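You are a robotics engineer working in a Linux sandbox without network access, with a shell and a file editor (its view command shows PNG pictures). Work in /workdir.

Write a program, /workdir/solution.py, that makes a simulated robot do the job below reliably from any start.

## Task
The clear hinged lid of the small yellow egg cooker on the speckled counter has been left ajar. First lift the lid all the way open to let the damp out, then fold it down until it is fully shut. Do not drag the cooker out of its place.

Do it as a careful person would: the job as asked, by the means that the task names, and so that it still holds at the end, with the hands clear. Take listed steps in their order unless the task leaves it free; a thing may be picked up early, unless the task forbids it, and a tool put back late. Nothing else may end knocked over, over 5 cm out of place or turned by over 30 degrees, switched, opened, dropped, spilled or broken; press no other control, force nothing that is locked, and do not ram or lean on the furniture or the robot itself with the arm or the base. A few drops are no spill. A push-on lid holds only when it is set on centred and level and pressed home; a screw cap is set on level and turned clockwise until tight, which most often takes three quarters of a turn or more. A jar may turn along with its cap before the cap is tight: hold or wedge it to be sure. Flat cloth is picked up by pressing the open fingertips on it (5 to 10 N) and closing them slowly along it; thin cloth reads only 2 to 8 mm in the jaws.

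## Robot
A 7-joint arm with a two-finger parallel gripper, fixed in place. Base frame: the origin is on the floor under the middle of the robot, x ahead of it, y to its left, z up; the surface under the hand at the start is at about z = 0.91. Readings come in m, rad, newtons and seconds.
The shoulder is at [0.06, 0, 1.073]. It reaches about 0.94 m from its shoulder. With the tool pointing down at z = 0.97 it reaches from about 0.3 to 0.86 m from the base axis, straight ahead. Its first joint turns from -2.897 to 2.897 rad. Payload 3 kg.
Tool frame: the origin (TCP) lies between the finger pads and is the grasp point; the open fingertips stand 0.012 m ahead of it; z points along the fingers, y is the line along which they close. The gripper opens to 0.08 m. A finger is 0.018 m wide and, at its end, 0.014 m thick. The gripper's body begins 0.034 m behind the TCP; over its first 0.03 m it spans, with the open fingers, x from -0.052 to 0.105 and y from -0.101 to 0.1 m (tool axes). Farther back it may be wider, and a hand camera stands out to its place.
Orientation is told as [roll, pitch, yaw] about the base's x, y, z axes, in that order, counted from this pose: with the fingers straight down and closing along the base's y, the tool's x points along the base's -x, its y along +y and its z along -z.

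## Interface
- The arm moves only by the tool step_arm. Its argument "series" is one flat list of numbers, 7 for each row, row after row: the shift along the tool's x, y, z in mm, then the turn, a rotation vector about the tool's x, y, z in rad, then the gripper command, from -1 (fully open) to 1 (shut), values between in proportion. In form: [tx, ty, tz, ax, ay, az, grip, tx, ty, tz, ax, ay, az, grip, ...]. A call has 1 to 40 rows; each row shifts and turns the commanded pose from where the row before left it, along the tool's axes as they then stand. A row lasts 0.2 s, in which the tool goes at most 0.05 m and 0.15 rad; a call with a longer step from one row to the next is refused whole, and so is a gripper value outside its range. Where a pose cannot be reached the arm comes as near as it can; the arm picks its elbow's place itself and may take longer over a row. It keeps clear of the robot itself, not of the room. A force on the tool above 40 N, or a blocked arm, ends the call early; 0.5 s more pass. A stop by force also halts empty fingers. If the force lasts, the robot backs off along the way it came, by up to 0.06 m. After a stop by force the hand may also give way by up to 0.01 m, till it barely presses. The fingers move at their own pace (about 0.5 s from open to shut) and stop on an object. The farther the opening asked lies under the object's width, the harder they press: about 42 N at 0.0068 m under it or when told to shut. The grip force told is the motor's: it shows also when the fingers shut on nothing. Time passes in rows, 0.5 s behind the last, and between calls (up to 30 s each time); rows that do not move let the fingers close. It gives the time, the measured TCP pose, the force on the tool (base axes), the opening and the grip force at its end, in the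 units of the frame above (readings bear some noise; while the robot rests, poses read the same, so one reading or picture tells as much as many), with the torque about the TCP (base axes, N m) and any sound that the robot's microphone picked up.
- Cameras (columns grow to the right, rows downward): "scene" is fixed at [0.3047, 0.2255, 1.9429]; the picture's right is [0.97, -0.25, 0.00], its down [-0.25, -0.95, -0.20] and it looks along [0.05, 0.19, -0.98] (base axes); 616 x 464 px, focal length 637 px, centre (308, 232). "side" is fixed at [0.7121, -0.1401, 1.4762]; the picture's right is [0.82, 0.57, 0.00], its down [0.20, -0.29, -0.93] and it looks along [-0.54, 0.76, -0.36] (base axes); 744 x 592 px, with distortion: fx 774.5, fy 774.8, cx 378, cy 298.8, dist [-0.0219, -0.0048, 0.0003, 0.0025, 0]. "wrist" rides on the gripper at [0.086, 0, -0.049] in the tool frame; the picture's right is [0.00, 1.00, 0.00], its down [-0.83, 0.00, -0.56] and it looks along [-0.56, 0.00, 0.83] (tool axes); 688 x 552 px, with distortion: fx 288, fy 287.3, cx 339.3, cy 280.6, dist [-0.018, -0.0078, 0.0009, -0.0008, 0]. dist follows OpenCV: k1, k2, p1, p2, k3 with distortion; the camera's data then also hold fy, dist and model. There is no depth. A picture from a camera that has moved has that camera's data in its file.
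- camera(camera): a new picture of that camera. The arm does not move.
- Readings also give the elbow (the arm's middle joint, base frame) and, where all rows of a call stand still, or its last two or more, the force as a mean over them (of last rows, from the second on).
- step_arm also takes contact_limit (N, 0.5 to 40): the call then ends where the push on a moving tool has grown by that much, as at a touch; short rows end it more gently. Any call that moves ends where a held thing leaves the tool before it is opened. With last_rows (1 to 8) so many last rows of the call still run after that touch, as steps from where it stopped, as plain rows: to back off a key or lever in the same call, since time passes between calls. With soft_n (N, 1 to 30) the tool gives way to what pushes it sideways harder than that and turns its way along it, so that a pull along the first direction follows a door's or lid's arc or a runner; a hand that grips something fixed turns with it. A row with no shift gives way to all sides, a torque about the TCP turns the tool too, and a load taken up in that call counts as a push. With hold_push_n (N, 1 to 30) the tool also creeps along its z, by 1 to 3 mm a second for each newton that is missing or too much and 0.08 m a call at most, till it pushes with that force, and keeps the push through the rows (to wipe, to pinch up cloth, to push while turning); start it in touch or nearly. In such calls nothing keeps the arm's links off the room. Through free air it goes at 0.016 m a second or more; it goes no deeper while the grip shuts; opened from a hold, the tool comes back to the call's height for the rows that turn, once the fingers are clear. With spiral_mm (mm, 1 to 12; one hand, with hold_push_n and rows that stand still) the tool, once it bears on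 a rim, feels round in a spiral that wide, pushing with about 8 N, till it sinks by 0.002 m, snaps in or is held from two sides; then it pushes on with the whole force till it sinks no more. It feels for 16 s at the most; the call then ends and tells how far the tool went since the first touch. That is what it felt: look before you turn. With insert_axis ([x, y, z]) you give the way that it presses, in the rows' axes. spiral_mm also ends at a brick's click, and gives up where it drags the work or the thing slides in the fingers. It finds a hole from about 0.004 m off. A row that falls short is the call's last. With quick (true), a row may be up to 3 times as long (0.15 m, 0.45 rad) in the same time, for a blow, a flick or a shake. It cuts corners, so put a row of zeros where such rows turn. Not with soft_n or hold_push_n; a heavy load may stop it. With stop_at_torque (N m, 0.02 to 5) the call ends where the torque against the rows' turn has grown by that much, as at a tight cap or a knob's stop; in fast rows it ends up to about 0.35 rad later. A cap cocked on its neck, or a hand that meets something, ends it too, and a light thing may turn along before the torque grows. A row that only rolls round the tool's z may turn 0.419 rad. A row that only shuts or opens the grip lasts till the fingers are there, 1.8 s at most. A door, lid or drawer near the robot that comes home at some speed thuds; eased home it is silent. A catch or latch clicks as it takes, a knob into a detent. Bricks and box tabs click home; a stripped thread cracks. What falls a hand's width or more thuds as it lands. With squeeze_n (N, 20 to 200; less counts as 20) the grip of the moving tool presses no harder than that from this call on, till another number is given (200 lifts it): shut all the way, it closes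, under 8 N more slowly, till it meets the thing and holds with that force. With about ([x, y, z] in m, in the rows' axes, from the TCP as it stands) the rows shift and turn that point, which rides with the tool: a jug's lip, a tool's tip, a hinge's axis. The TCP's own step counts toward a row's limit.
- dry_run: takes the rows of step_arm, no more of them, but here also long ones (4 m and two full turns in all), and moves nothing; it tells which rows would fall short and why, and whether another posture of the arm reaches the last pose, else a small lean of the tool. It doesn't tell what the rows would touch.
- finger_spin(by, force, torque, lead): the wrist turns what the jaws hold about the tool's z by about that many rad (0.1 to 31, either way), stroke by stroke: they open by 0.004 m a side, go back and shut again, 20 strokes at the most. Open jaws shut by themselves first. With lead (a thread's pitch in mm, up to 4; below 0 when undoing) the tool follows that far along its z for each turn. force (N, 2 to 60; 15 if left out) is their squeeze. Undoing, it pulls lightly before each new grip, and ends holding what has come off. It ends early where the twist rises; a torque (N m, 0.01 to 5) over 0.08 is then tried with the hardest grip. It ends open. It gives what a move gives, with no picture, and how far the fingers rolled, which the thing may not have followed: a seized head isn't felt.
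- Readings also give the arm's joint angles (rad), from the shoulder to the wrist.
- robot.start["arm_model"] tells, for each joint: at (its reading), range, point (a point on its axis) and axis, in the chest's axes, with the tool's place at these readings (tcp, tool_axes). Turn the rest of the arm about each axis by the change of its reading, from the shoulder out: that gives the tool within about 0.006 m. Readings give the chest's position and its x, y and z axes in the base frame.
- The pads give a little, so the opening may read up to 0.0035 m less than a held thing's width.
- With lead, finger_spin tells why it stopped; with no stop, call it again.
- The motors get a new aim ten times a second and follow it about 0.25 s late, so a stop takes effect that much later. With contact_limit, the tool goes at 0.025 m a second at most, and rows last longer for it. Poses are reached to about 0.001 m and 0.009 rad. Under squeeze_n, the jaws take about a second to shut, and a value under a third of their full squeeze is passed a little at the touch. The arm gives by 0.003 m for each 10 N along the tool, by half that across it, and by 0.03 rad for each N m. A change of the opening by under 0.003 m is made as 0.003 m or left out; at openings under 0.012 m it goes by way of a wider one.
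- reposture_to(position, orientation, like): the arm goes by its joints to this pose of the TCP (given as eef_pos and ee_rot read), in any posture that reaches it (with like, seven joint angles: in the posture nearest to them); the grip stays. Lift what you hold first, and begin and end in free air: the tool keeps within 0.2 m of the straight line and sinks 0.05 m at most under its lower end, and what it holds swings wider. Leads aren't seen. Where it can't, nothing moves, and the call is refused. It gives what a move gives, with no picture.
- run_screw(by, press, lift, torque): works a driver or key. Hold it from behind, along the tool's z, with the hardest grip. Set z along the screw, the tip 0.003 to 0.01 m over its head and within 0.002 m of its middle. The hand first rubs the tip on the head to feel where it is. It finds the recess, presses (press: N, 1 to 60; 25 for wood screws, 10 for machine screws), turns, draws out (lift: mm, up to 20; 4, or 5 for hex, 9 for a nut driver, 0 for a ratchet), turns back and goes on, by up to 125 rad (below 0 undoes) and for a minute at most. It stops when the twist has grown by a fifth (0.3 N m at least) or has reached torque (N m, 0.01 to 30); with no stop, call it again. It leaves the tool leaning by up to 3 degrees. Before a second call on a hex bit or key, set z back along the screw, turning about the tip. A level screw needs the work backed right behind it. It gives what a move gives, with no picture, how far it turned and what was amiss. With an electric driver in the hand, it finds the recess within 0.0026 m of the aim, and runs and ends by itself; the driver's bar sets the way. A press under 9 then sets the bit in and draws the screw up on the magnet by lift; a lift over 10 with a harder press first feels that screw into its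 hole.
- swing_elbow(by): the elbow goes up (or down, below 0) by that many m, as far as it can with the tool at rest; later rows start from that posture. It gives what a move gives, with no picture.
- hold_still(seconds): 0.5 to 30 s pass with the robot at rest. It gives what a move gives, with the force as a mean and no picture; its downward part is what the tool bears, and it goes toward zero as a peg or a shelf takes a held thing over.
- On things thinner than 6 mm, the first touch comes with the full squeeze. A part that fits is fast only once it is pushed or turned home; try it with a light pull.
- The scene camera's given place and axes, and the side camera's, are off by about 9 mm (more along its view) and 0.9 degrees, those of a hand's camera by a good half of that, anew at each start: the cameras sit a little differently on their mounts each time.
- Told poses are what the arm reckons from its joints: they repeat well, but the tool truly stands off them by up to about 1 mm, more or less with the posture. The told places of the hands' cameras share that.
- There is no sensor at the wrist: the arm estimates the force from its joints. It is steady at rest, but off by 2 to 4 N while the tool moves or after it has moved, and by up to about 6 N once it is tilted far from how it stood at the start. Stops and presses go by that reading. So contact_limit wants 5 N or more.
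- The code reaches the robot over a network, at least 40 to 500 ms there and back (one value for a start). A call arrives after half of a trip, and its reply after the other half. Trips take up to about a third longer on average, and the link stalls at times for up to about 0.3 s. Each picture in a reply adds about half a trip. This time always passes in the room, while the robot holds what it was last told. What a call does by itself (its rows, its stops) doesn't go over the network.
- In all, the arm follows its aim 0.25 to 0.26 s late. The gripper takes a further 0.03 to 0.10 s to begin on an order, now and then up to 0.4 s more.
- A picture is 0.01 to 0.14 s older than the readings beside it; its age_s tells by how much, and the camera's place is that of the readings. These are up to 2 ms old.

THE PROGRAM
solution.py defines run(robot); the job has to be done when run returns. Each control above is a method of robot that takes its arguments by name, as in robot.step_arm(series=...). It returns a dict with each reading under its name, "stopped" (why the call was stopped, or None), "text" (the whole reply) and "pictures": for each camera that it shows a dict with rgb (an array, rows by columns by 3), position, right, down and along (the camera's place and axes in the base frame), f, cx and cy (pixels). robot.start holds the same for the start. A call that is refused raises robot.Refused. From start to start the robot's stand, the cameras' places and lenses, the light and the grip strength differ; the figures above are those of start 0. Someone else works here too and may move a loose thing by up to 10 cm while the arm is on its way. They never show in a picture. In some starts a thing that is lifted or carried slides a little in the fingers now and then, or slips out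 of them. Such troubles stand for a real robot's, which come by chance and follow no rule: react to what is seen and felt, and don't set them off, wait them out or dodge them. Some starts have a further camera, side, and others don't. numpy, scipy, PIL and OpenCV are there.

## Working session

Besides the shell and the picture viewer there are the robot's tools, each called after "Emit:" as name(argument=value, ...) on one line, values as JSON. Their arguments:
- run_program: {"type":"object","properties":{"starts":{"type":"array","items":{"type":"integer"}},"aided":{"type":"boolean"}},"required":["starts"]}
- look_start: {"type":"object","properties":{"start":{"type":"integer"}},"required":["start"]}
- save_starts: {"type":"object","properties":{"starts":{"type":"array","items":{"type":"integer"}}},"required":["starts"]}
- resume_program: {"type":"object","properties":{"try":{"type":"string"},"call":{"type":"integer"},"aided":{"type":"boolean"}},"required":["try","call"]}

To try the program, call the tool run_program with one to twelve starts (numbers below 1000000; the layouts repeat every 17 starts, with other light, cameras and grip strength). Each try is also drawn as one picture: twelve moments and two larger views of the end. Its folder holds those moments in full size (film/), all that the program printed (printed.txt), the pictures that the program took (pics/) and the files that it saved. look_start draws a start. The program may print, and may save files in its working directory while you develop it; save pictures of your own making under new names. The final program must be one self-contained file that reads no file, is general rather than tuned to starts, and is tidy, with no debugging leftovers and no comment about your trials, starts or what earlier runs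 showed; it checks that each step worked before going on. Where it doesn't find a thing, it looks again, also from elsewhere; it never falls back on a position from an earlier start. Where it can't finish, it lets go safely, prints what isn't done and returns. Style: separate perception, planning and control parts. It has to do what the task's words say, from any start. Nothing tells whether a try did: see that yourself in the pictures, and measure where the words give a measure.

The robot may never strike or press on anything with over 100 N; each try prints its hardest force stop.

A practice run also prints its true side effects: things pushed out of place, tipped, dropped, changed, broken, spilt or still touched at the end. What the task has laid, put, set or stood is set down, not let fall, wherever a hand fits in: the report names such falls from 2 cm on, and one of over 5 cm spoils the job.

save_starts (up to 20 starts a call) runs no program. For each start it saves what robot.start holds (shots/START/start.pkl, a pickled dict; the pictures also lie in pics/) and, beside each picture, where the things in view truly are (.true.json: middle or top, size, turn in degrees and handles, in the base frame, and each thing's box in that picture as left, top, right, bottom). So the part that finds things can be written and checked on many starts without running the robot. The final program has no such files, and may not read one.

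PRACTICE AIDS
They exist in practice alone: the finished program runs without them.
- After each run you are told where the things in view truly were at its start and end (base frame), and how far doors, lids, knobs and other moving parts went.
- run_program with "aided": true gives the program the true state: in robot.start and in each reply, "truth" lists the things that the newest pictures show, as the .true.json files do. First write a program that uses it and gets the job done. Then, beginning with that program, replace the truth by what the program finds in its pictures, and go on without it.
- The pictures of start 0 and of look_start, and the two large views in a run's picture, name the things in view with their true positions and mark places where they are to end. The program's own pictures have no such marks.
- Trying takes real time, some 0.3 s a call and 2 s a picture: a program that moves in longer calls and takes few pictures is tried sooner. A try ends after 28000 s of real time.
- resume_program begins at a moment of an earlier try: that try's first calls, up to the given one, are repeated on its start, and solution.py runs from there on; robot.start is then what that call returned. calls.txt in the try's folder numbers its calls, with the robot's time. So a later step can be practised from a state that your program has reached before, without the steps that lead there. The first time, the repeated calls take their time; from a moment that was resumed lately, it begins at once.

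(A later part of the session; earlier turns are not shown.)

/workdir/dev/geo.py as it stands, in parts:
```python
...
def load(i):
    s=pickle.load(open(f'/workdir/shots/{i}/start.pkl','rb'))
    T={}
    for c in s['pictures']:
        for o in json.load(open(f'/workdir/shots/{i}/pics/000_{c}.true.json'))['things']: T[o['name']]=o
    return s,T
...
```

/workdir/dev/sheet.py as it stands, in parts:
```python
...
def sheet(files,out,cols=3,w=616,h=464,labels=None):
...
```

Emit:
run_program(starts=[1,2,3,4,5,6,7], aided=true)

```text
start 1: the program ran to its end; ended at 59 s after 39 calls; force stops 0; side effects: none; picture: runs/005_start1/film.png
truly, at the start (base frame, m): egg cooker lid middle [0.763, 0.07, 1.066], turned to 30.0 degrees (shut 0.0, open 105.0); jar sealer door middle [0.639, -0.185, 1.066], turned to 0.0 degrees (shut 0.0, open 110.0)
truly, at the end (base frame, m): egg cooker lid middle [0.726, 0.071, 1.026], turned to -0.0 degrees (shut 0.0, open 105.0); egg cooker start button middle [0.636, 0.045, 0.948], slid to -0.0 (shut 0.0, open 0.003); egg middle [0.505, 0.04, 0.931], turned -180.0 degrees; batter jug middle [0.497, 0.223, 0.975], turned 150.0 degrees; egg middle [0.505, -0.02, 0.931], turned -180.0 degrees; jar sealer door middle [0.639, -0.185, 1.066], turned to 0.0 degrees (shut 0.0, open 110.0); egg cooker middle [0.723, 0.071, 0.945], turned -91.0 degrees; waffle iron lid middle [0.674, 0.35, 1.001], turned to -0.0 degrees (shut 0.0, open 100.0); jar sealer middle [0.73, -0.18, 1.035], turned -90.0 degrees; waffle iron switch middle [0.547, 0.325, 0.931], slid to -0.0 (shut 0.0, open 0.012); waffle iron middle [0.678, 0.35, 0.951], turned -90.0 degrees; jar sealer seal button middle [0.644, -0.235, 0.947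], slid to -0.0 (shut 0.0, open 0.003); appliance counter middle drawer middle [0.663, 0.177, 0.77], slid to 0.0 (shut 0.0, open 0.421)
truly, parts that move: egg cooker lid turns from 0 (shut) to 105 (open) degrees: 30 at the start, -0 to 105 on the way, -0 at the end; jar sealer door turns from 0 (shut) to 110 (open) degrees: 0 at the start, 0 to 0 on the way, 0 at the end; egg cooker start button slides from 0 (shut) to 3 (open) mm: -0 at the start, -0 to -0 on the way, -0 at the end; waffle iron lid turns from 0 (shut) to 100 (open) degrees: -0 at the start, -0 to -0 on the way, -0 at the end; waffle iron switch slides from 0 (shut) to 12 (open) mm: -0 at the start, -0 to -0 on the way, -0 at the end; jar sealer seal button slides from 0 (shut) to 3 (open) mm: -0 at the start, -0 to -0 on the way, -0 at the end; appliance counter middle drawer slides from 0 (shut) to 421 (open) mm: 0 at the start, 0 to 0 on the way, 0 at the end

start 2: the program ran to its end; ended at 68 s after 39 calls; force stops 0; side effects: none; picture: runs/005_start2/film.png
truly, at the start (base frame, m): egg cooker lid middle [0.713, 0.02, 1.066], turned to 30.0 degrees (shut 0.0, open 105.0); jar sealer door middle [0.589, -0.235, 1.066], turned to 0.0 degrees (shut 0.0, open 110.0); egg middle [0.455, -0.07, 0.931], turned -180.0 degrees
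truly, at the end (base frame, m): egg cooker lid middle [0.677, 0.02, 1.026], turned to -0.0 degrees (shut 0.0, open 105.0); egg cooker start button middle [0.587, -0.007, 0.948], slid to -0.0 (shut 0.0, open 0.003); egg middle [0.455, -0.01, 0.931], turned -180.0 degrees; batter jug middle [0.447, 0.173, 0.975], turned 150.0 degrees; egg middle [0.455, -0.07, 0.931], turned -180.0 degrees; jar sealer door middle [0.589, -0.235, 1.066], turned to 0.0 degrees (shut 0.0, open 110.0); egg cooker middle [0.674, 0.02, 0.945], turned -90.0 degrees; jar sealer middle [0.68, -0.23, 1.035], turned -90.0 degrees; waffle iron lid middle [0.625, 0.3, 1.001], turned to -0.0 degrees (shut 0.0, open 100.0); waffle iron switch middle [0.498, 0.275, 0.931], slid to -0.0 (shut 0.0, open 0.012); waffle iron middle [0.629, 0.3, 0.951], turned -90.0 degrees; jar sealer seal button middle [0.593, -0.285, 0.947], slid to -0.0 (shut 0.0, open 0.003); appliance counter middle drawer middle [0.613, 0.127, 0.77], slid to 0.0 (shut 0.0, open 0.421)
truly, parts that move: egg cooker lid turns from 0 (shut) to 105 (open) degrees: 30 at the start, -0 to 105 on the way, -0 at the end; jar sealer door turns from 0 (shut) to 110 (open) degrees: 0 at the start, 0 to 0 on the way, 0 at the end; egg cooker start button slides from 0 (shut) to 3 (open) mm: -0 at the start, -0 to -0 on the way, -0 at the end; waffle iron lid turns from 0 (shut) to 100 (open) degrees: -0 at the start, -0 to -0 on the way, -0 at the end; waffle iron switch slides from 0 (shut) to 12 (open) mm: -0 at the start, -0 to -0 on the way, -0 at the end; jar sealer seal button slides from 0 (shut) to 3 (open) mm: -0 at the start, -0 to -0 on the way, -0 at the end; appliance counter middle drawer slides from 0 (shut) to 421 (open) mm: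 0 at the start, 0 to 0 on the way, 0 at the end

start 3: the program ran to its end; ended at 68 s after 39 calls; force stops 0; side effects: none; picture: runs/005_start3/film.png
truly, at the start (base frame, m): egg cooker lid middle [0.713, -0.03, 1.066], turned to 30.0 degrees (shut 0.0, open 105.0); batter jug middle [0.447, 0.123, 0.975], turned 150.0 degrees; waffle iron lid middle [0.624, 0.25, 1.001], turned to -0.0 degrees (shut 0.0, open 100.0); waffle iron switch middle [0.497, 0.225, 0.931], slid to -0.0 (shut 0.0, open 0.012); waffle iron middle [0.628, 0.25, 0.951], turned -90.0 degrees; soda flask middle [0.64, 0.46, 1.012], turned -90.0 degrees
truly, at the end (base frame, m): egg cooker lid middle [0.677, -0.029, 1.026], turned to -0.0 degrees (shut 0.0, open 105.0); egg cooker start button middle [0.586, -0.055, 0.948], slid to -0.0 (shut 0.0, open 0.003); egg middle [0.455, -0.06, 0.931], turned -180.0 degrees; batter jug middle [0.447, 0.123, 0.975], turned 150.0 degrees; egg middle [0.455, -0.12, 0.931], turned -180.0 degrees; jar sealer door middle [0.589, -0.285, 1.066], turned to 0.0 degrees (shut 0.0, open 110.0); egg cooker middle [0.673, -0.029, 0.945], turned -90.0 degrees; waffle iron lid middle [0.624, 0.25, 1.001], turned to -0.0 degrees (shut 0.0, open 100.0); jar sealer middle [0.68, -0.28, 1.035], turned -90.0 degrees; waffle iron switch middle [0.497, 0.225, 0.931], slid to -0.0 (shut 0.0, open 0.012); waffle iron middle [0.628, 0.25, 0.951], turned -90.0 degrees; jar sealer seal button middle [0.594, -0.335, 0.947], slid to -0.0 (shut 0.0, open 0.003); appliance counter middle drawer middle [0.613, 0.077, 0.77], slid to 0.0 (shut 0.0, open 0.421)
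truly, parts that move: egg cooker lid turns from 0 (shut) to 105 (open) degrees: 30 at the start, 0 to 105 on the way, -0 at the end; waffle iron lid turns from 0 (shut) to 100 (open) degrees: -0 at the start, -0 to -0 on the way, -0 at the end; waffle iron switch slides from 0 (shut) to 12 (open) mm: -0 at the start, -0 to -0 on the way, -0 at the end; egg cooker start button slides from 0 (shut) to 3 (open) mm: -0 at the start, -0 to -0 on the way, -0 at the end; jar sealer door turns from 0 (shut) to 110 (open) degrees: 0 at the start, 0 to 0 on the way, 0 at the end; jar sealer seal button slides from 0 (shut) to 3 (open) mm: -0 at the start, -0 to -0 on the way, -0 at the end; appliance counter middle drawer slides from 0 (shut) to 421 (open) mm: 0 at the start, 0 to 0 on the way, 0 at the end

start 4: the program ran to its end; ended at 62 s after 39 calls; force stops 0; side effects: none; picture: runs/005_start4/film.png
truly, at the start (base frame, m): egg cooker lid middle [0.455, 0.483, 1.066], turned to 30.0 degrees (shut 0.0, open 105.0); jar sealer door middle [0.547, 0.215, 1.066], turned to 0.0 degrees (shut 0.0, open 110.0); jar sealer middle [0.608, 0.283, 1.035], turned -45.0 degrees; jar sealer seal button middle [0.586, 0.183, 0.947], slid to -0.0 (shut 0.0, open 0.003); egg middle [0.336, 0.237, 0.931], turned -135.0 degrees; egg cooker start button middle [0.384, 0.374, 0.948], slid to -0.0 (shut 0.0, open 0.003); egg middle [0.293, 0.279, 0.931], turned -135.0 degrees; apple ring middle [0.587, 0.007, 0.914], turned 135.0 degrees
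truly, at the end (base frame, m): egg cooker lid middle [0.429, 0.458, 1.026], turned to -0.0 degrees (shut 0.0, open 105.0); egg cooker start button middle [0.384, 0.374, 0.948], slid to -0.0 (shut 0.0, open 0.003); egg middle [0.293, 0.279, 0.931], turned -135.0 degrees; batter jug middle [0.158, 0.403, 0.975], turned -165.0 degrees; egg middle [0.336, 0.237, 0.931], turned -135.0 degrees; jar sealer door middle [0.547, 0.215, 1.066], turned to 0.0 degrees (shut 0.0, open 110.0); egg cooker middle [0.426, 0.455, 0.945], turned -45.0 degrees; jar sealer middle [0.608, 0.283, 1.035], turned -45.0 degrees; waffle iron lid middle [0.194, 0.618, 1.001], turned to -0.0 degrees (shut 0.0, open 100.0); waffle iron switch middle [0.122, 0.511, 0.931], slid to -0.0 (shut 0.0, open 0.012); waffle iron middle [0.197, 0.621, 0.951], turned -45.0 degrees; jar sealer seal button middle [0.586, 0.183, 0.947], slid to -0.0 (shut 0.0, open 0.003); appliance counter middle drawer middle [0.308, 0.488, 0.77], slid to 0.0 (shut 0.0, open 0.421)
truly, parts that move: egg cooker lid turns from 0 (shut) to 105 (open) degrees: 30 at the start, -0 to 105 on the way, -0 at the end; jar sealer door turns from 0 (shut) to 110 (open) degrees: 0 at the start, 0 to 0 on the way, 0 at the end; jar sealer seal button slides from 0 (shut) to 3 (open) mm: -0 at the start, -0 to -0 on the way, -0 at the end; egg cooker start button slides from 0 (shut) to 3 (open) mm: -0 at the start, -0 to -0 on the way, -0 at the end; waffle iron lid turns from 0 (shut) to 100 (open) degrees: -0 at the start, -0 to -0 on the way, -0 at the end; waffle iron switch slides from 0 (shut) to 12 (open) mm: -0 at the start, -0 to -0 on the way, -0 at the end; appliance counter middle drawer slides from 0 (shut) to 421 (open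) mm: 0 at the start, 0 to 0 on the way, 0 at the end

start 5: the program ran to its end; ended at 60 s after 39 calls; force stops 0; side effects: none; picture: runs/005_start5/film.png
truly, at the start (base frame, m): egg cooker lid middle [0.763, 0.07, 1.066], turned to 30.0 degrees (shut 0.0, open 105.0); jar sealer door middle [0.639, -0.185, 1.066], turned to 0.0 degrees (shut 0.0, open 110.0); egg middle [0.505, -0.02, 0.931], turned -180.0 degrees; apple ring middle [0.52, -0.36, 0.914], turned 90.0 degrees
truly, at the end (base frame, m): egg cooker lid middle [0.727, 0.07, 1.026], turned to -0.0 degrees (shut 0.0, open 105.0); egg cooker start button middle [0.636, 0.043, 0.948], slid to -0.0 (shut 0.0, open 0.003); egg middle [0.505, 0.04, 0.931], turned -180.0 degrees; batter jug middle [0.497, 0.223, 0.975], turned 150.0 degrees; egg middle [0.505, -0.02, 0.931], turned -180.0 degrees; jar sealer door middle [0.639, -0.185, 1.066], turned to 0.0 degrees (shut 0.0, open 110.0); egg cooker middle [0.723, 0.07, 0.945], turned -90.0 degrees; waffle iron lid middle [0.675, 0.35, 1.001], turned to -0.0 degrees (shut 0.0, open 100.0); jar sealer middle [0.73, -0.18, 1.035], turned -90.0 degrees; waffle iron switch middle [0.548, 0.325, 0.931], slid to -0.0 (shut 0.0, open 0.012); waffle iron middle [0.679, 0.35, 0.951], turned -90.0 degrees; jar sealer seal button middle [0.643, -0.235, 0.947], slid to -0.0 (shut 0.0, open 0.003); appliance counter middle drawer middle [0.663, 0.177, 0.77], slid to 0.0 (shut 0.0, open 0.421)
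truly, parts that move: egg cooker lid turns from 0 (shut) to 105 (open) degrees: 30 at the start, -0 to 105 on the way, -0 at the end; jar sealer door turns from 0 (shut) to 110 (open) degrees: 0 at the start, 0 to 0 on the way, 0 at the end; egg cooker start button slides from 0 (shut) to 3 (open) mm: -0 at the start, -0 to -0 on the way, -0 at the end; waffle iron lid turns from 0 (shut) to 100 (open) degrees: -0 at the start, -0 to -0 on the way, -0 at the end; waffle iron switch slides from 0 (shut) to 12 (open) mm: -0 at the start, -0 to -0 on the way, -0 at the end; jar sealer seal button slides from 0 (shut) to 3 (open) mm: -0 at the start, -0 to -0 on the way, -0 at the end; appliance counter middle drawer slides from 0 (shut) to 421 (open) mm: 0 at the start, 0 to 0 on the way, 0 at the end

start 6: the program ran to its end; ended at 61 s after 39 calls; force stops 0; side effects: none; picture: runs/005_start6/film.png
truly, at the start (base frame, m): egg cooker lid middle [0.713, 0.02, 1.066], turned to 30.0 degrees (shut 0.0, open 105.0); batter jug middle [0.447, 0.173, 0.975], turned 150.0 degrees
truly, at the end (base frame, m): egg cooker lid middle [0.677, 0.02, 1.026], turned to -0.0 degrees (shut 0.0, open 105.0); egg cooker start button middle [0.587, -0.007, 0.948], slid to -0.0 (shut 0.0, open 0.003); egg middle [0.455, -0.01, 0.931], turned -180.0 degrees; batter jug middle [0.447, 0.173, 0.975], turned 150.0 degrees; egg middle [0.455, -0.07, 0.931], turned -180.0 degrees; jar sealer door middle [0.589, -0.235, 1.066], turned to 0.0 degrees (shut 0.0, open 110.0); egg cooker middle [0.674, 0.02, 0.945], turned -90.0 degrees; waffle iron lid middle [0.625, 0.3, 1.001], turned to -0.0 degrees (shut 0.0, open 100.0); jar sealer middle [0.68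, -0.23, 1.035], turned -90.0 degrees; waffle iron switch middle [0.498, 0.275, 0.931], slid to -0.0 (shut 0.0, open 0.012); waffle iron middle [0.629, 0.3, 0.951], turned -90.0 degrees; jar sealer seal button middle [0.593, -0.285, 0.947], slid to -0.0 (shut 0.0, open 0.003)
truly, parts that move: egg cooker lid turns from 0 (shut) to 105 (open) degrees: 30 at the start, -0 to 105 on the way, -0 at the end; egg cooker start button slides from 0 (shut) to 3 (open) mm: -0 at the start, -0 to -0 on the way, -0 at the end; jar sealer door turns from 0 (shut) to 110 (open) degrees: 0 at the start, 0 to 0 on the way, 0 at the end; waffle iron lid turns from 0 (shut) to 100 (open) degrees: -0 at the start, -0 to -0 on the way, -0 at the end; waffle iron switch slides from 0 (shut) to 12 (open) mm: -0 at the start, -0 to -0 on the way, -0 at the end; jar sealer seal button slides from 0 (shut) to 3 (open) mm: -0 at the start, -0 to -0 on the way, -0 at the end

start 7: the program ran to its end; ended at 61 s after 39 calls; force stops 0; side effects: none; picture: runs/005_start7/film.png
truly, at the start (base frame, m): egg cooker lid middle [0.713, -0.03, 1.066], turned to 30.0 degrees (shut 0.0, open 105.0); jar sealer door middle [0.589, -0.285, 1.066], turned to 0.0 degrees (shut 0.0, open 110.0); egg middle [0.455, -0.12, 0.931], turned -180.0 degrees; egg middle [0.455, -0.06, 0.931], turned -180.0 degrees; jar sealer seal button middle [0.594, -0.335, 0.947], slid to -0.0 (shut 0.0, open 0.003)
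truly, at the end (base frame, m): egg cooker lid middle [0.676, -0.03, 1.026], turned to -0.0 degrees (shut 0.0, open 105.0); egg cooker start button middle [0.586, -0.057, 0.948], slid to -0.0 (shut 0.0, open 0.003); egg middle [0.455, -0.06, 0.931], turned -180.0 degrees; batter jug middle [0.447, 0.123, 0.975], turned 150.0 degrees; egg middle [0.455, -0.12, 0.931], turned -180.0 degrees; jar sealer door middle [0.589, -0.285, 1.066], turned to 0.0 degrees (shut 0.0, open 110.0); egg cooker middle [0.673, -0.03, 0.945], turned -90.0 degrees; jar sealer middle [0.68, -0.28, 1.035], turned -90.0 degrees; waffle iron lid middle [0.624, 0.25, 1.001], turned to -0.0 degrees (shut 0.0, open 100.0); waffle iron switch middle [0.497, 0.225, 0.931], slid to -0.0 (shut 0.0, open 0.012); waffle iron middle [0.628, 0.25, 0.951], turned -90.0 degrees; jar sealer seal button middle [0.594, -0.335, 0.947], slid to -0.0 (shut 0.0, open 0.003); appliance counter middle drawer middle [0.613, 0.077, 0.77], slid to 0.0 (shut 0.0, open 0.421)
truly, parts that move: egg cooker lid turns from 0 (shut) to 105 (open) degrees: 30 at the start, -0 to 105 on the way, -0 at the end; jar sealer door turns from 0 (shut) to 110 (open) degrees: 0 at the start, 0 to 0 on the way, 0 at the end; jar sealer seal button slides from 0 (shut) to 3 (open) mm: -0 at the start, -0 to -0 on the way, -0 at the end; egg cooker start button slides from 0 (shut) to 3 (open) mm: -0 at the start, -0 to -0 on the way, -0 at the end; waffle iron lid turns from 0 (shut) to 100 (open) degrees: -0 at the start, -0 to -0 on the way, -0 at the end; waffle iron switch slides from 0 (shut) to 12 (open) mm: -0 at the start, -0 to -0 on the way, -0 at the end; appliance counter middle drawer slides from 0 (shut) to 421 (open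) mm: 0 at the start, 0 to 0 on the way, 0 at the end
```

```bash
cd /workdir; for d in runs/005_*; do echo $d; grep -E "^(v2|70|106.5|open|45|-1|up) " $d/log.txt; done; python3 -c "
from dev.sheet import *
import pickle
S=pickle.load(open('runs/004_start0/shots.pkl','rb'))[1:]
sheet([r['pictures']['wrist']['rgb'][...,::-1].copy() for t,r in S],'dev/z.png',cols=3,w=620,h=497,labels=[t for t,r in S])
"
```

```text
runs/005_start1
v2 err [0.1 0.2 0. ] F [-0.1 -1.3  0.1] 0.0799 (30.0, [0.0, 0.0, 0.0], [-83.0, 37.0, 126.0]) 
70 err [0.2 0.4 0.3] F [-1.2 -1.   0.1] 0.0513 (69.9, [0.0, 1.0, 0.0], [0.0, -0.0, -1.0]) 
106.5 err [0.  0.  0.2] F [-2.3 -0.1  2.9] 0.0511 (105.0, [1.0, 0.0, 0.0], [-0.0, -0.0, -2.0]) 
open err [0.  0.  0.2] F [ 0.  -1.9  0. ] 0.0799 (104.7, [0.0, 0.0, 0.0], [-238.0, -1.0, 188.0]) 
45 err [-0.4 -0.4 -0.2] F [-0.5 -3.8  1. ] 0.0513 (45.1, [0.0, 0.0, 0.0], [-1.0, 0.0, -1.0]) 
-1 err [-0.8  0.1  1.7] F [-5.2 -1.   6.1] 0.0511 (-0.0, [0.0, -1.0, 0.0], [-1.0, 0.0, -2.0]) 
up err [-0.6 -0.2 -0.2] F [ 1.  -0.8 -0.9] 0.0799 (-0.0, [0.0, -1.0, 0.0], [-1.0, 1.0, 200.0]) 
runs/005_start2
v2 err [-0.1 -0.1 -0.1] F [-0.7  1.7  0.2] 0.0801 (30.0, [0.0, 0.0, 0.0], [-82.0, 37.0, 127.0]) 
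70 err [-0.   0.1  0.1] F [-1.3  0.   0.2] 0.0514 (69.8, [0.0, 0.0, 0.0], [0.0, -0.0, -1.0]) 
106.5 err [0.  0.5 0.3] F [0.8 1.3 2.7] 0.0511 (105.0, [1.0, 0.0, 0.0], [-0.0, -1.0, -2.0]) 
open err [-0.3 -0.2  0.3] F [-0.8  0.9 -0.5] 0.0801 (104.7, [0.0, 0.0, 0.0], [-238.0, -1.0, 188.0]) 
45 err [-1.9  0.4  1.7] F [-2.   1.8  6.8] 0.0514 (45.3, [0.0, 0.0, 0.0], [-2.0, -0.0, 1.0]) 
-1 err [-1.8  0.4  3.4] F [-6.6  2.5 12.1] 0.0514 (-0.0, [1.0, 0.0, 0.0], [-2.0, -0.0, 0.0]) 
up err [-0.8  0.5  0.5] F [ 0.4  2.  -1.3] 0.0801 (-0.0, [1.0, 0.0, 0.0], [0.0, -1.0, 200.0]) 
runs/005_start3
v2 err [0.3 1.  0.4] F [-2.   0.1  0.8] 0.08 (30.0, [0.0, 0.0, 0.0], [-81.0, 36.0, 127.0]) 
70 err [0.1 0.1 0.3] F [ 0.  -1.6  0.3] 0.0513 (70.1, [0.0, 0.0, 0.0], [-1.0, 1.0, -1.0]) 
106.5 err [ 0.2  0.2 -0.5] F [-1.9  1.7 -2.2] 0.0511 (105.0, [1.0, 1.0, -1.0], [-1.0, 1.0, -2.0]) 
open err [-0.8  0.3  0. ] F [ 0.  -0.2 -0.1] 0.08 (105.0, [0.0, 1.0, 0.0], [-239.0, 2.0, 190.0]) 
45 err [-1.1 -0.6  1.2] F [-1.7 -3.6  4.1] 0.0515 (45.2, [1.0, 1.0, 0.0], [-2.0, 1.0, 0.0]) 
-1 err [-1.1  0.6  2.3] F [-4.3  0.   6.8] 0.0513 (-0.0, [0.0, 1.0, 0.0], [-1.0, 0.0, -1.0]) 
up err [-0.3  0.5  0. ] F [-0.3 -0.4  0.2] 0.08 (-0.0, [0.0, 1.0, 0.0], [-0.0, 1.0, 200.0]) 
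runs/005_start4
v2 err [ 0.2  0.8 -0.6] F [-1.1 -0.3 -1.1] 0.0799 (30.0, [0.0, 0.0, 0.0], [-82.0, 36.0, 126.0]) 
70 err [0.  0.1 0.1] F [-2.7 -3.4 -1.4] 0.0511 (69.8, [-1.0, -1.0, 0.0], [0.0, 1.0, -1.0]) 
106.5 err [0.2 0.8 0.7] F [-2.8 -2.2  2.4] 0.0511 (105.0, [1.0, 1.0, 0.0], [0.0, -0.0, -2.0]) 
open err [-0.3  0.5 -0.6] F [-0.1  0.   0.7] 0.0799 (104.5, [-1.0, 1.0, 0.0], [-239.0, -1.0, 186.0]) 
45 err [0.  0.5 0.3] F [-1.7 -3.3  0.5] 0.0514 (44.9, [0.0, 1.0, 0.0], [-0.0, -0.0, -0.0]) 
-1 err [0.5 0.6 2.5] F [-3.7 -0.5  4. ] 0.0511 (-0.0, [0.0, 1.0, 0.0], [0.0, 0.0, -1.0]) 
up err [0.2 0.3 0.4] F [-0.1 -1.3 -0.4] 0.0799 (-0.0, [0.0, 1.0, 0.0], [0.0, -1.0, 200.0]) 
runs/005_start5
v2 err [-0.3  0.6 -0.2] F [-0.1  1.   0.4] 0.08 (30.0, [0.0, 0.0, 0.0], [-83.0, 37.0, 126.0]) 
70 err [ 0.2 -0.2  0.6] F [-0.2 -0.3  0.2] 0.0514 (69.9, [0.0, 0.0, 0.0], [1.0, 1.0, -1.0]) 
106.5 err [-0.3 -0.1  0.6] F [-1.9 -0.3  1. ] 0.0513 (105.0, [1.0, 1.0, 0.0], [-0.0, 1.0, -1.0]) 
open err [ 0.  -0.3  0.1] F [1.1 0.6 1. ] 0.08 (104.6, [1.0, 1.0, 0.0], [-238.0, 1.0, 187.0]) 
45 err [-0.3 -0.1 -0.2] F [ 0.2 -1.6 -0.8] 0.0513 (44.9, [1.0, 1.0, 0.0], [0.0, 1.0, -1.0]) 
-1 err [-0.5  0.2  1.5] F [-6.3  0.4  3.5] 0.051 (-0.0, [0.0, 0.0, 0.0], [1.0, 1.0, -2.0]) 
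up err [-0.3  0.6 -0.6] F [ 0.7  0.4 -1.8] 0.08 (-0.0, [0.0, 0.0, 0.0], [-0.0, -1.0, 199.0]) 
runs/005_start6
v2 err [0.6 0.4 0.1] F [-0.1  0.9  2.8] 0.0799 (30.0, [0.0, 0.0, 0.0], [-81.0, 37.0, 127.0]) 
70 err [0.3 0.7 0.9] F [-2.5 -0.3  3.9] 0.0514 (69.9, [0.0, 0.0, 0.0], [1.0, 0.0, -0.0]) 
106.5 err [0.3 1.4 1. ] F [-2.8  0.7  4.9] 0.0511 (105.0, [1.0, 1.0, 0.0], [0.0, 1.0, -1.0]) 
open err [0.  0.7 0. ] F [-0.4  2.3  2.7] 0.0799 (104.6, [1.0, 1.0, 0.0], [-238.0, -0.0, 187.0]) 
45 err [0.5 0.1 0.5] F [ 1.3 -1.3  3.9] 0.0511 (45.0, [1.0, 1.0, 0.0], [1.0, 0.0, -1.0]) 
-1 err [0.4 0.6 2.4] F [-3.4  1.6  5.6] 0.0511 (-0.0, [1.0, 0.0, 0.0], [1.0, 0.0, -2.0]) 
up err [0.1 1.1 0.6] F [-0.3  3.2  0.5] 0.0799 (-0.0, [1.0, 0.0, 0.0], [1.0, -1.0, 200.0]) 
runs/005_start7
v2 err [-0.5 -0.2 -1. ] F [-0.8  0.3 -1.2] 0.0799 (30.0, [0.0, 0.0, 0.0], [-83.0, 37.0, 125.0]) 
70 err [-0.6 -0.3 -0.6] F [ 0.3 -1.3  1.2] 0.0515 (69.9, [0.0, 0.0, 0.0], [-1.0, 0.0, -1.0]) 
106.5 err [-0.9 -0.1 -0.8] F [-1.4 -0.4  2.8] 0.0511 (105.0, [1.0, 0.0, 0.0], [-2.0, 0.0, -2.0]) 
open err [0.  0.7 0. ] F [-0.4 -0.4  0.2] 0.0799 (104.8, [0.0, 0.0, 0.0], [-238.0, -0.0, 188.0]) 
45 err [-0.  -0.1 -0.8] F [ 1.6 -0.9 -0.5] 0.0511 (45.1, [0.0, 0.0, 0.0], [-0.0, 0.0, -2.0]) 
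-1 err [-1.1  0.1  1. ] F [-4.9  1.   4.5] 0.0511 (-0.0, [0.0, -1.0, 0.0], [-1.0, -0.0, -3.0]) 
up err [-0.4  0.2 -0.2] F [-0.5 -0.8 -1. ] 0.0799 (-0.0, [0.0, -1.0, 0.0], [-0.0, 0.0, 200.0]) 
```

View /workdir/dev/z.png

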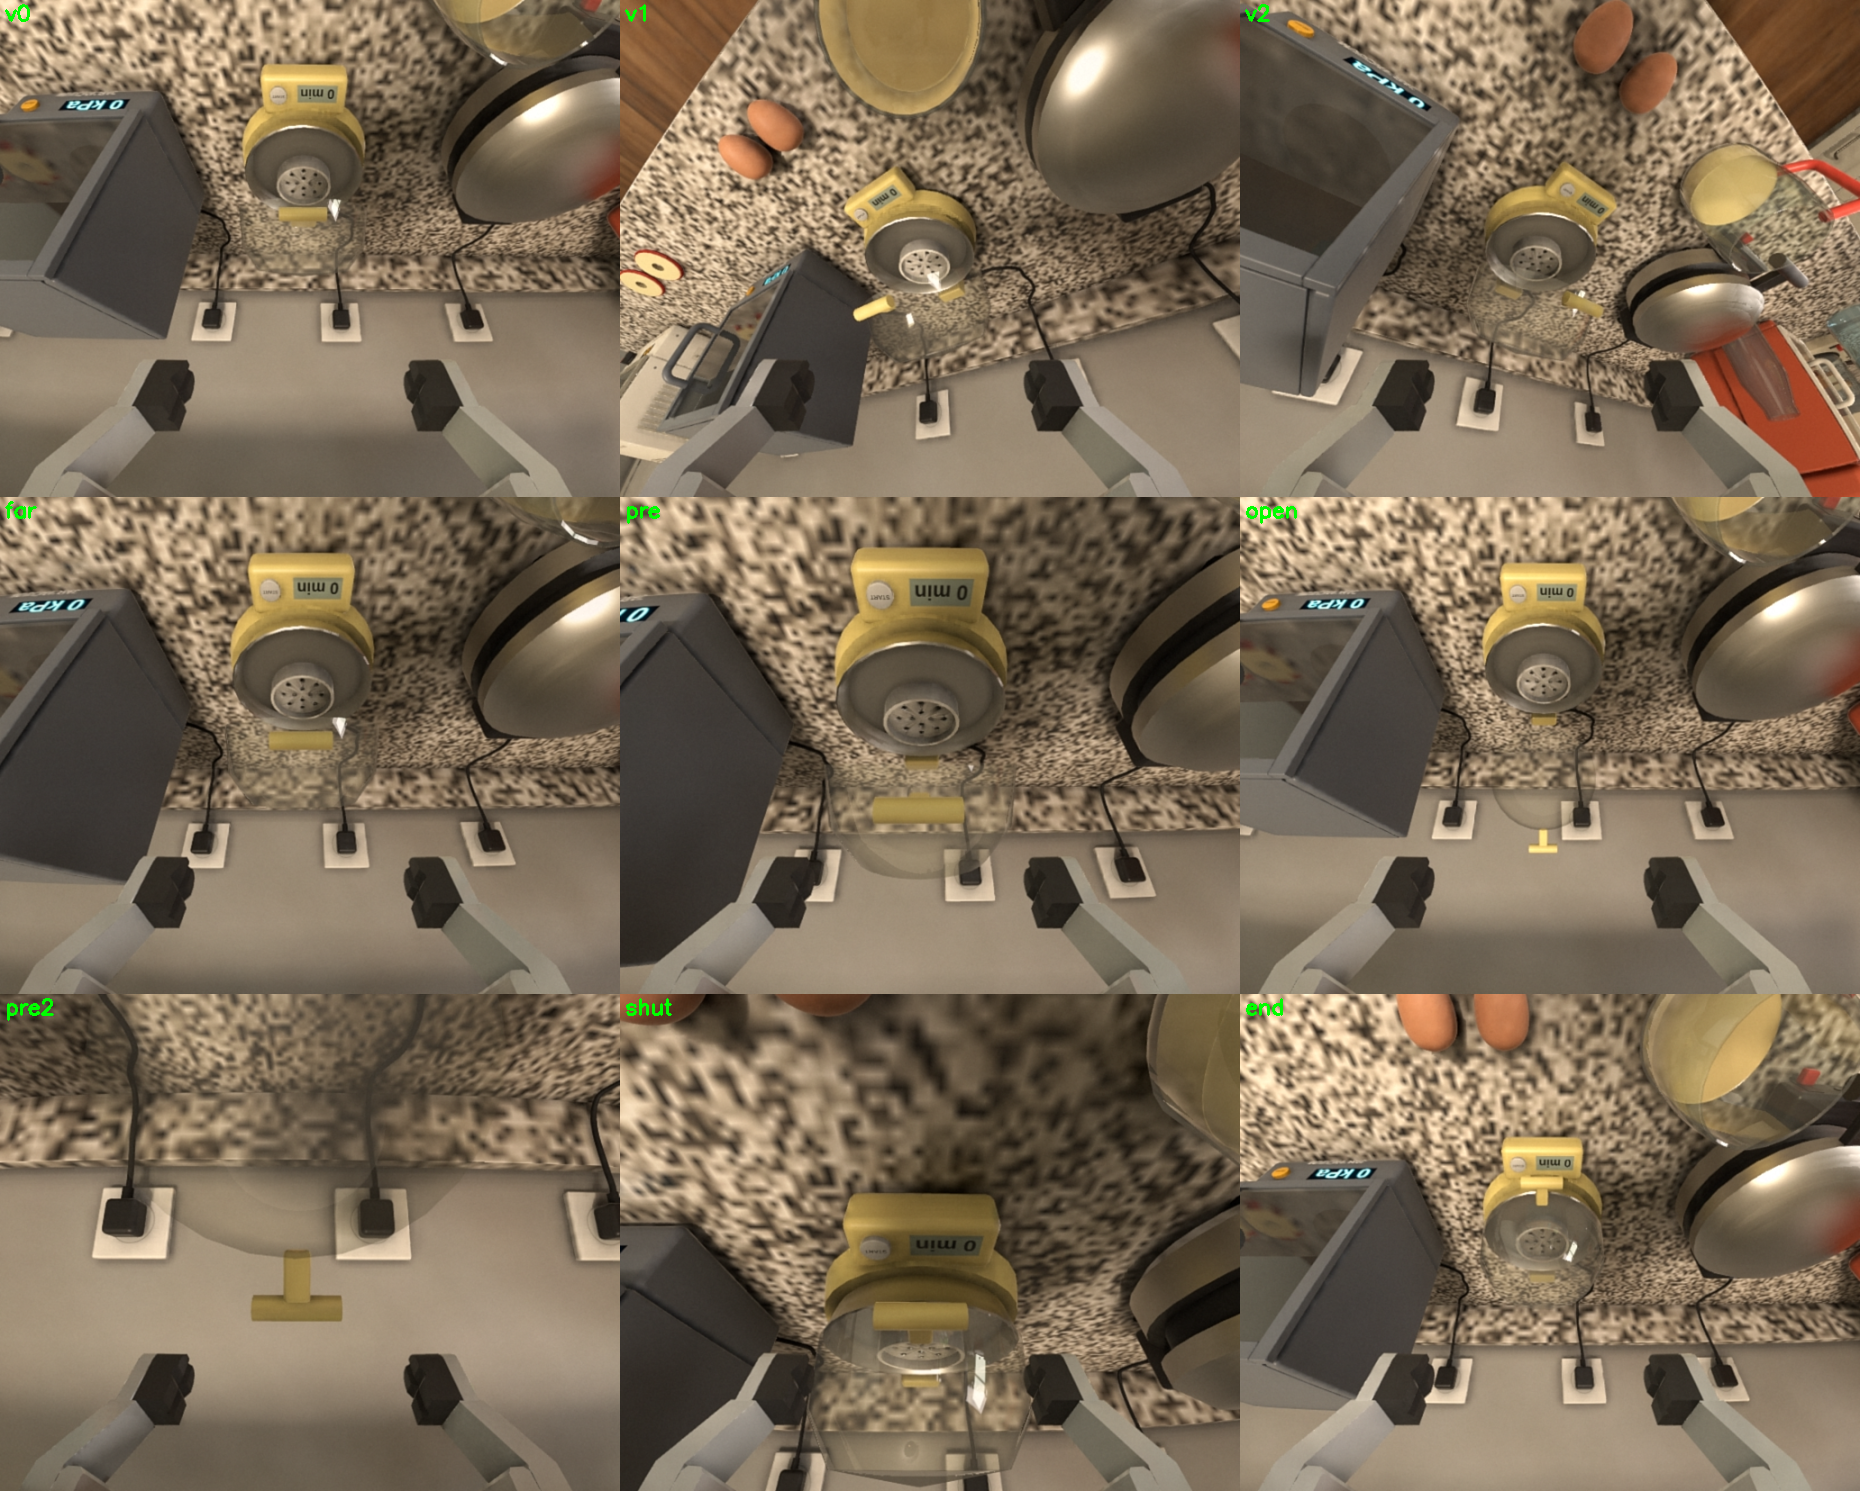

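Emit:
save_starts(starts=[17,18,19,20,21,22,23,24,25,26,27,28,29,30,31,32,33,34,35,36])

```text
shots/17: start.pkl, pics/000_scene.true.json, pics/000_wrist.true.json, pics/000_side.true.json
shots/18: start.pkl, pics/000_scene.true.json, pics/000_wrist.true.json, pics/000_side.true.json
shots/19: start.pkl, pics/000_scene.true.json, pics/000_wrist.true.json, pics/000_side.true.json
shots/20: start.pkl, pics/000_scene.true.json, pics/000_wrist.true.json, pics/000_side.true.json
shots/21: start.pkl, pics/000_scene.true.json, pics/000_wrist.true.json, pics/000_side.true.json
shots/22: start.pkl, pics/000_scene.true.json, pics/000_wrist.true.json, pics/000_side.true.json
shots/23: start.pkl, pics/000_scene.true.json, pics/000_wrist.true.json, pics/000_side.true.json
shots/24: start.pkl, pics/000_scene.true.json, pics/000_wrist.true.json, pics/000_side.true.json
shots/25: start.pkl, pics/000_scene.true.json, pics/000_wrist.true.json, pics/000_side.true.json
shots/26: start.pkl, pics/000_scene.true.json, pics/000_wrist.true.json, pics/000_side.true.json
shots/27: start.pkl, pics/000_scene.true.json, pics/000_wrist.true.json, pics/000_side.true.json
shots/28: start.pkl, pics/000_scene.true.json, pics/000_wrist.true.json, pics/000_side.true.json
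shots/29: start.pkl, pics/000_scene.true.json, pics/000_wrist.true.json, pics/000_side.true.json
shots/30: start.pkl, pics/000_scene.true.json, pics/000_wrist.true.json, pics/000_side.true.json
shots/31: start.pkl, pics/000_scene.true.json, pics/000_wrist.true.json, pics/000_side.true.json
shots/32: start.pkl, pics/000_scene.true.json, pics/000_wrist.true.json, pics/000_side.true.json
shots/33: start.pkl, pics/000_scene.true.json, pics/000_wrist.true.json, pics/000_side.true.json
shots/34: start.pkl, pics/000_scene.true.json, pics/000_wrist.true.json, pics/000_side.true.json
shots/35: start.pkl, pics/000_scene.true.json, pics/000_wrist.true.json, pics/000_side.true.json
shots/36: start.pkl, pics/000_scene.true.json, pics/000_wrist.true.json, pics/000_side.true.json
```

```bash
cd /workdir; cat > dev/y.py <<'E'
import cv2,numpy as np
def yellowness(rgb):
    img = cv2.GaussianBlur(np.asarray(rgb, np.float32), (0, 0), 0.7)
    grey = img.mean(2)
    texture = cv2.blur(np.abs(grey - cv2.blur(grey, (7, 7))), (15, 15))
    speckled = (texture > np.percentile(texture, 75)) & (grey > 40) & (img.max(2) < 245)
    img = img / np.median((img[speckled] + 1) / (grey[speckled, None] + 1), axis=0)
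    r, g, b = np.moveaxis(img, 2, 0)
    return np.clip((np.minimum(r, g) - b - np.maximum(np.abs(r - 1.04*g)-0.05*g,0)) / (g + 15), 0, 1)
E
python3 -c "
from dev.sheet import *
from dev.y import *
import pickle,glob
ims=[]
for d,k in zip(sorted(glob.glob('runs/00[45]_*')),[1,2,3,5,6,7,8,9]):
    S=pickle.load(open(d+'/shots.pkl','rb'))
    for rgb in (S[k][1]['pictures']['wrist']['rgb'],S[0][1]['pictures']['scene']['rgb']):
        ims.append(cv2.applyColorMap(np.clip(yellowness(rgb)*400,0,255).astype('uint8'),cv2.COLORMAP_TURBO))
sheet(ims,'dev/z.png',cols=4,w=460,h=360)
"
```

```text
(no output)
```

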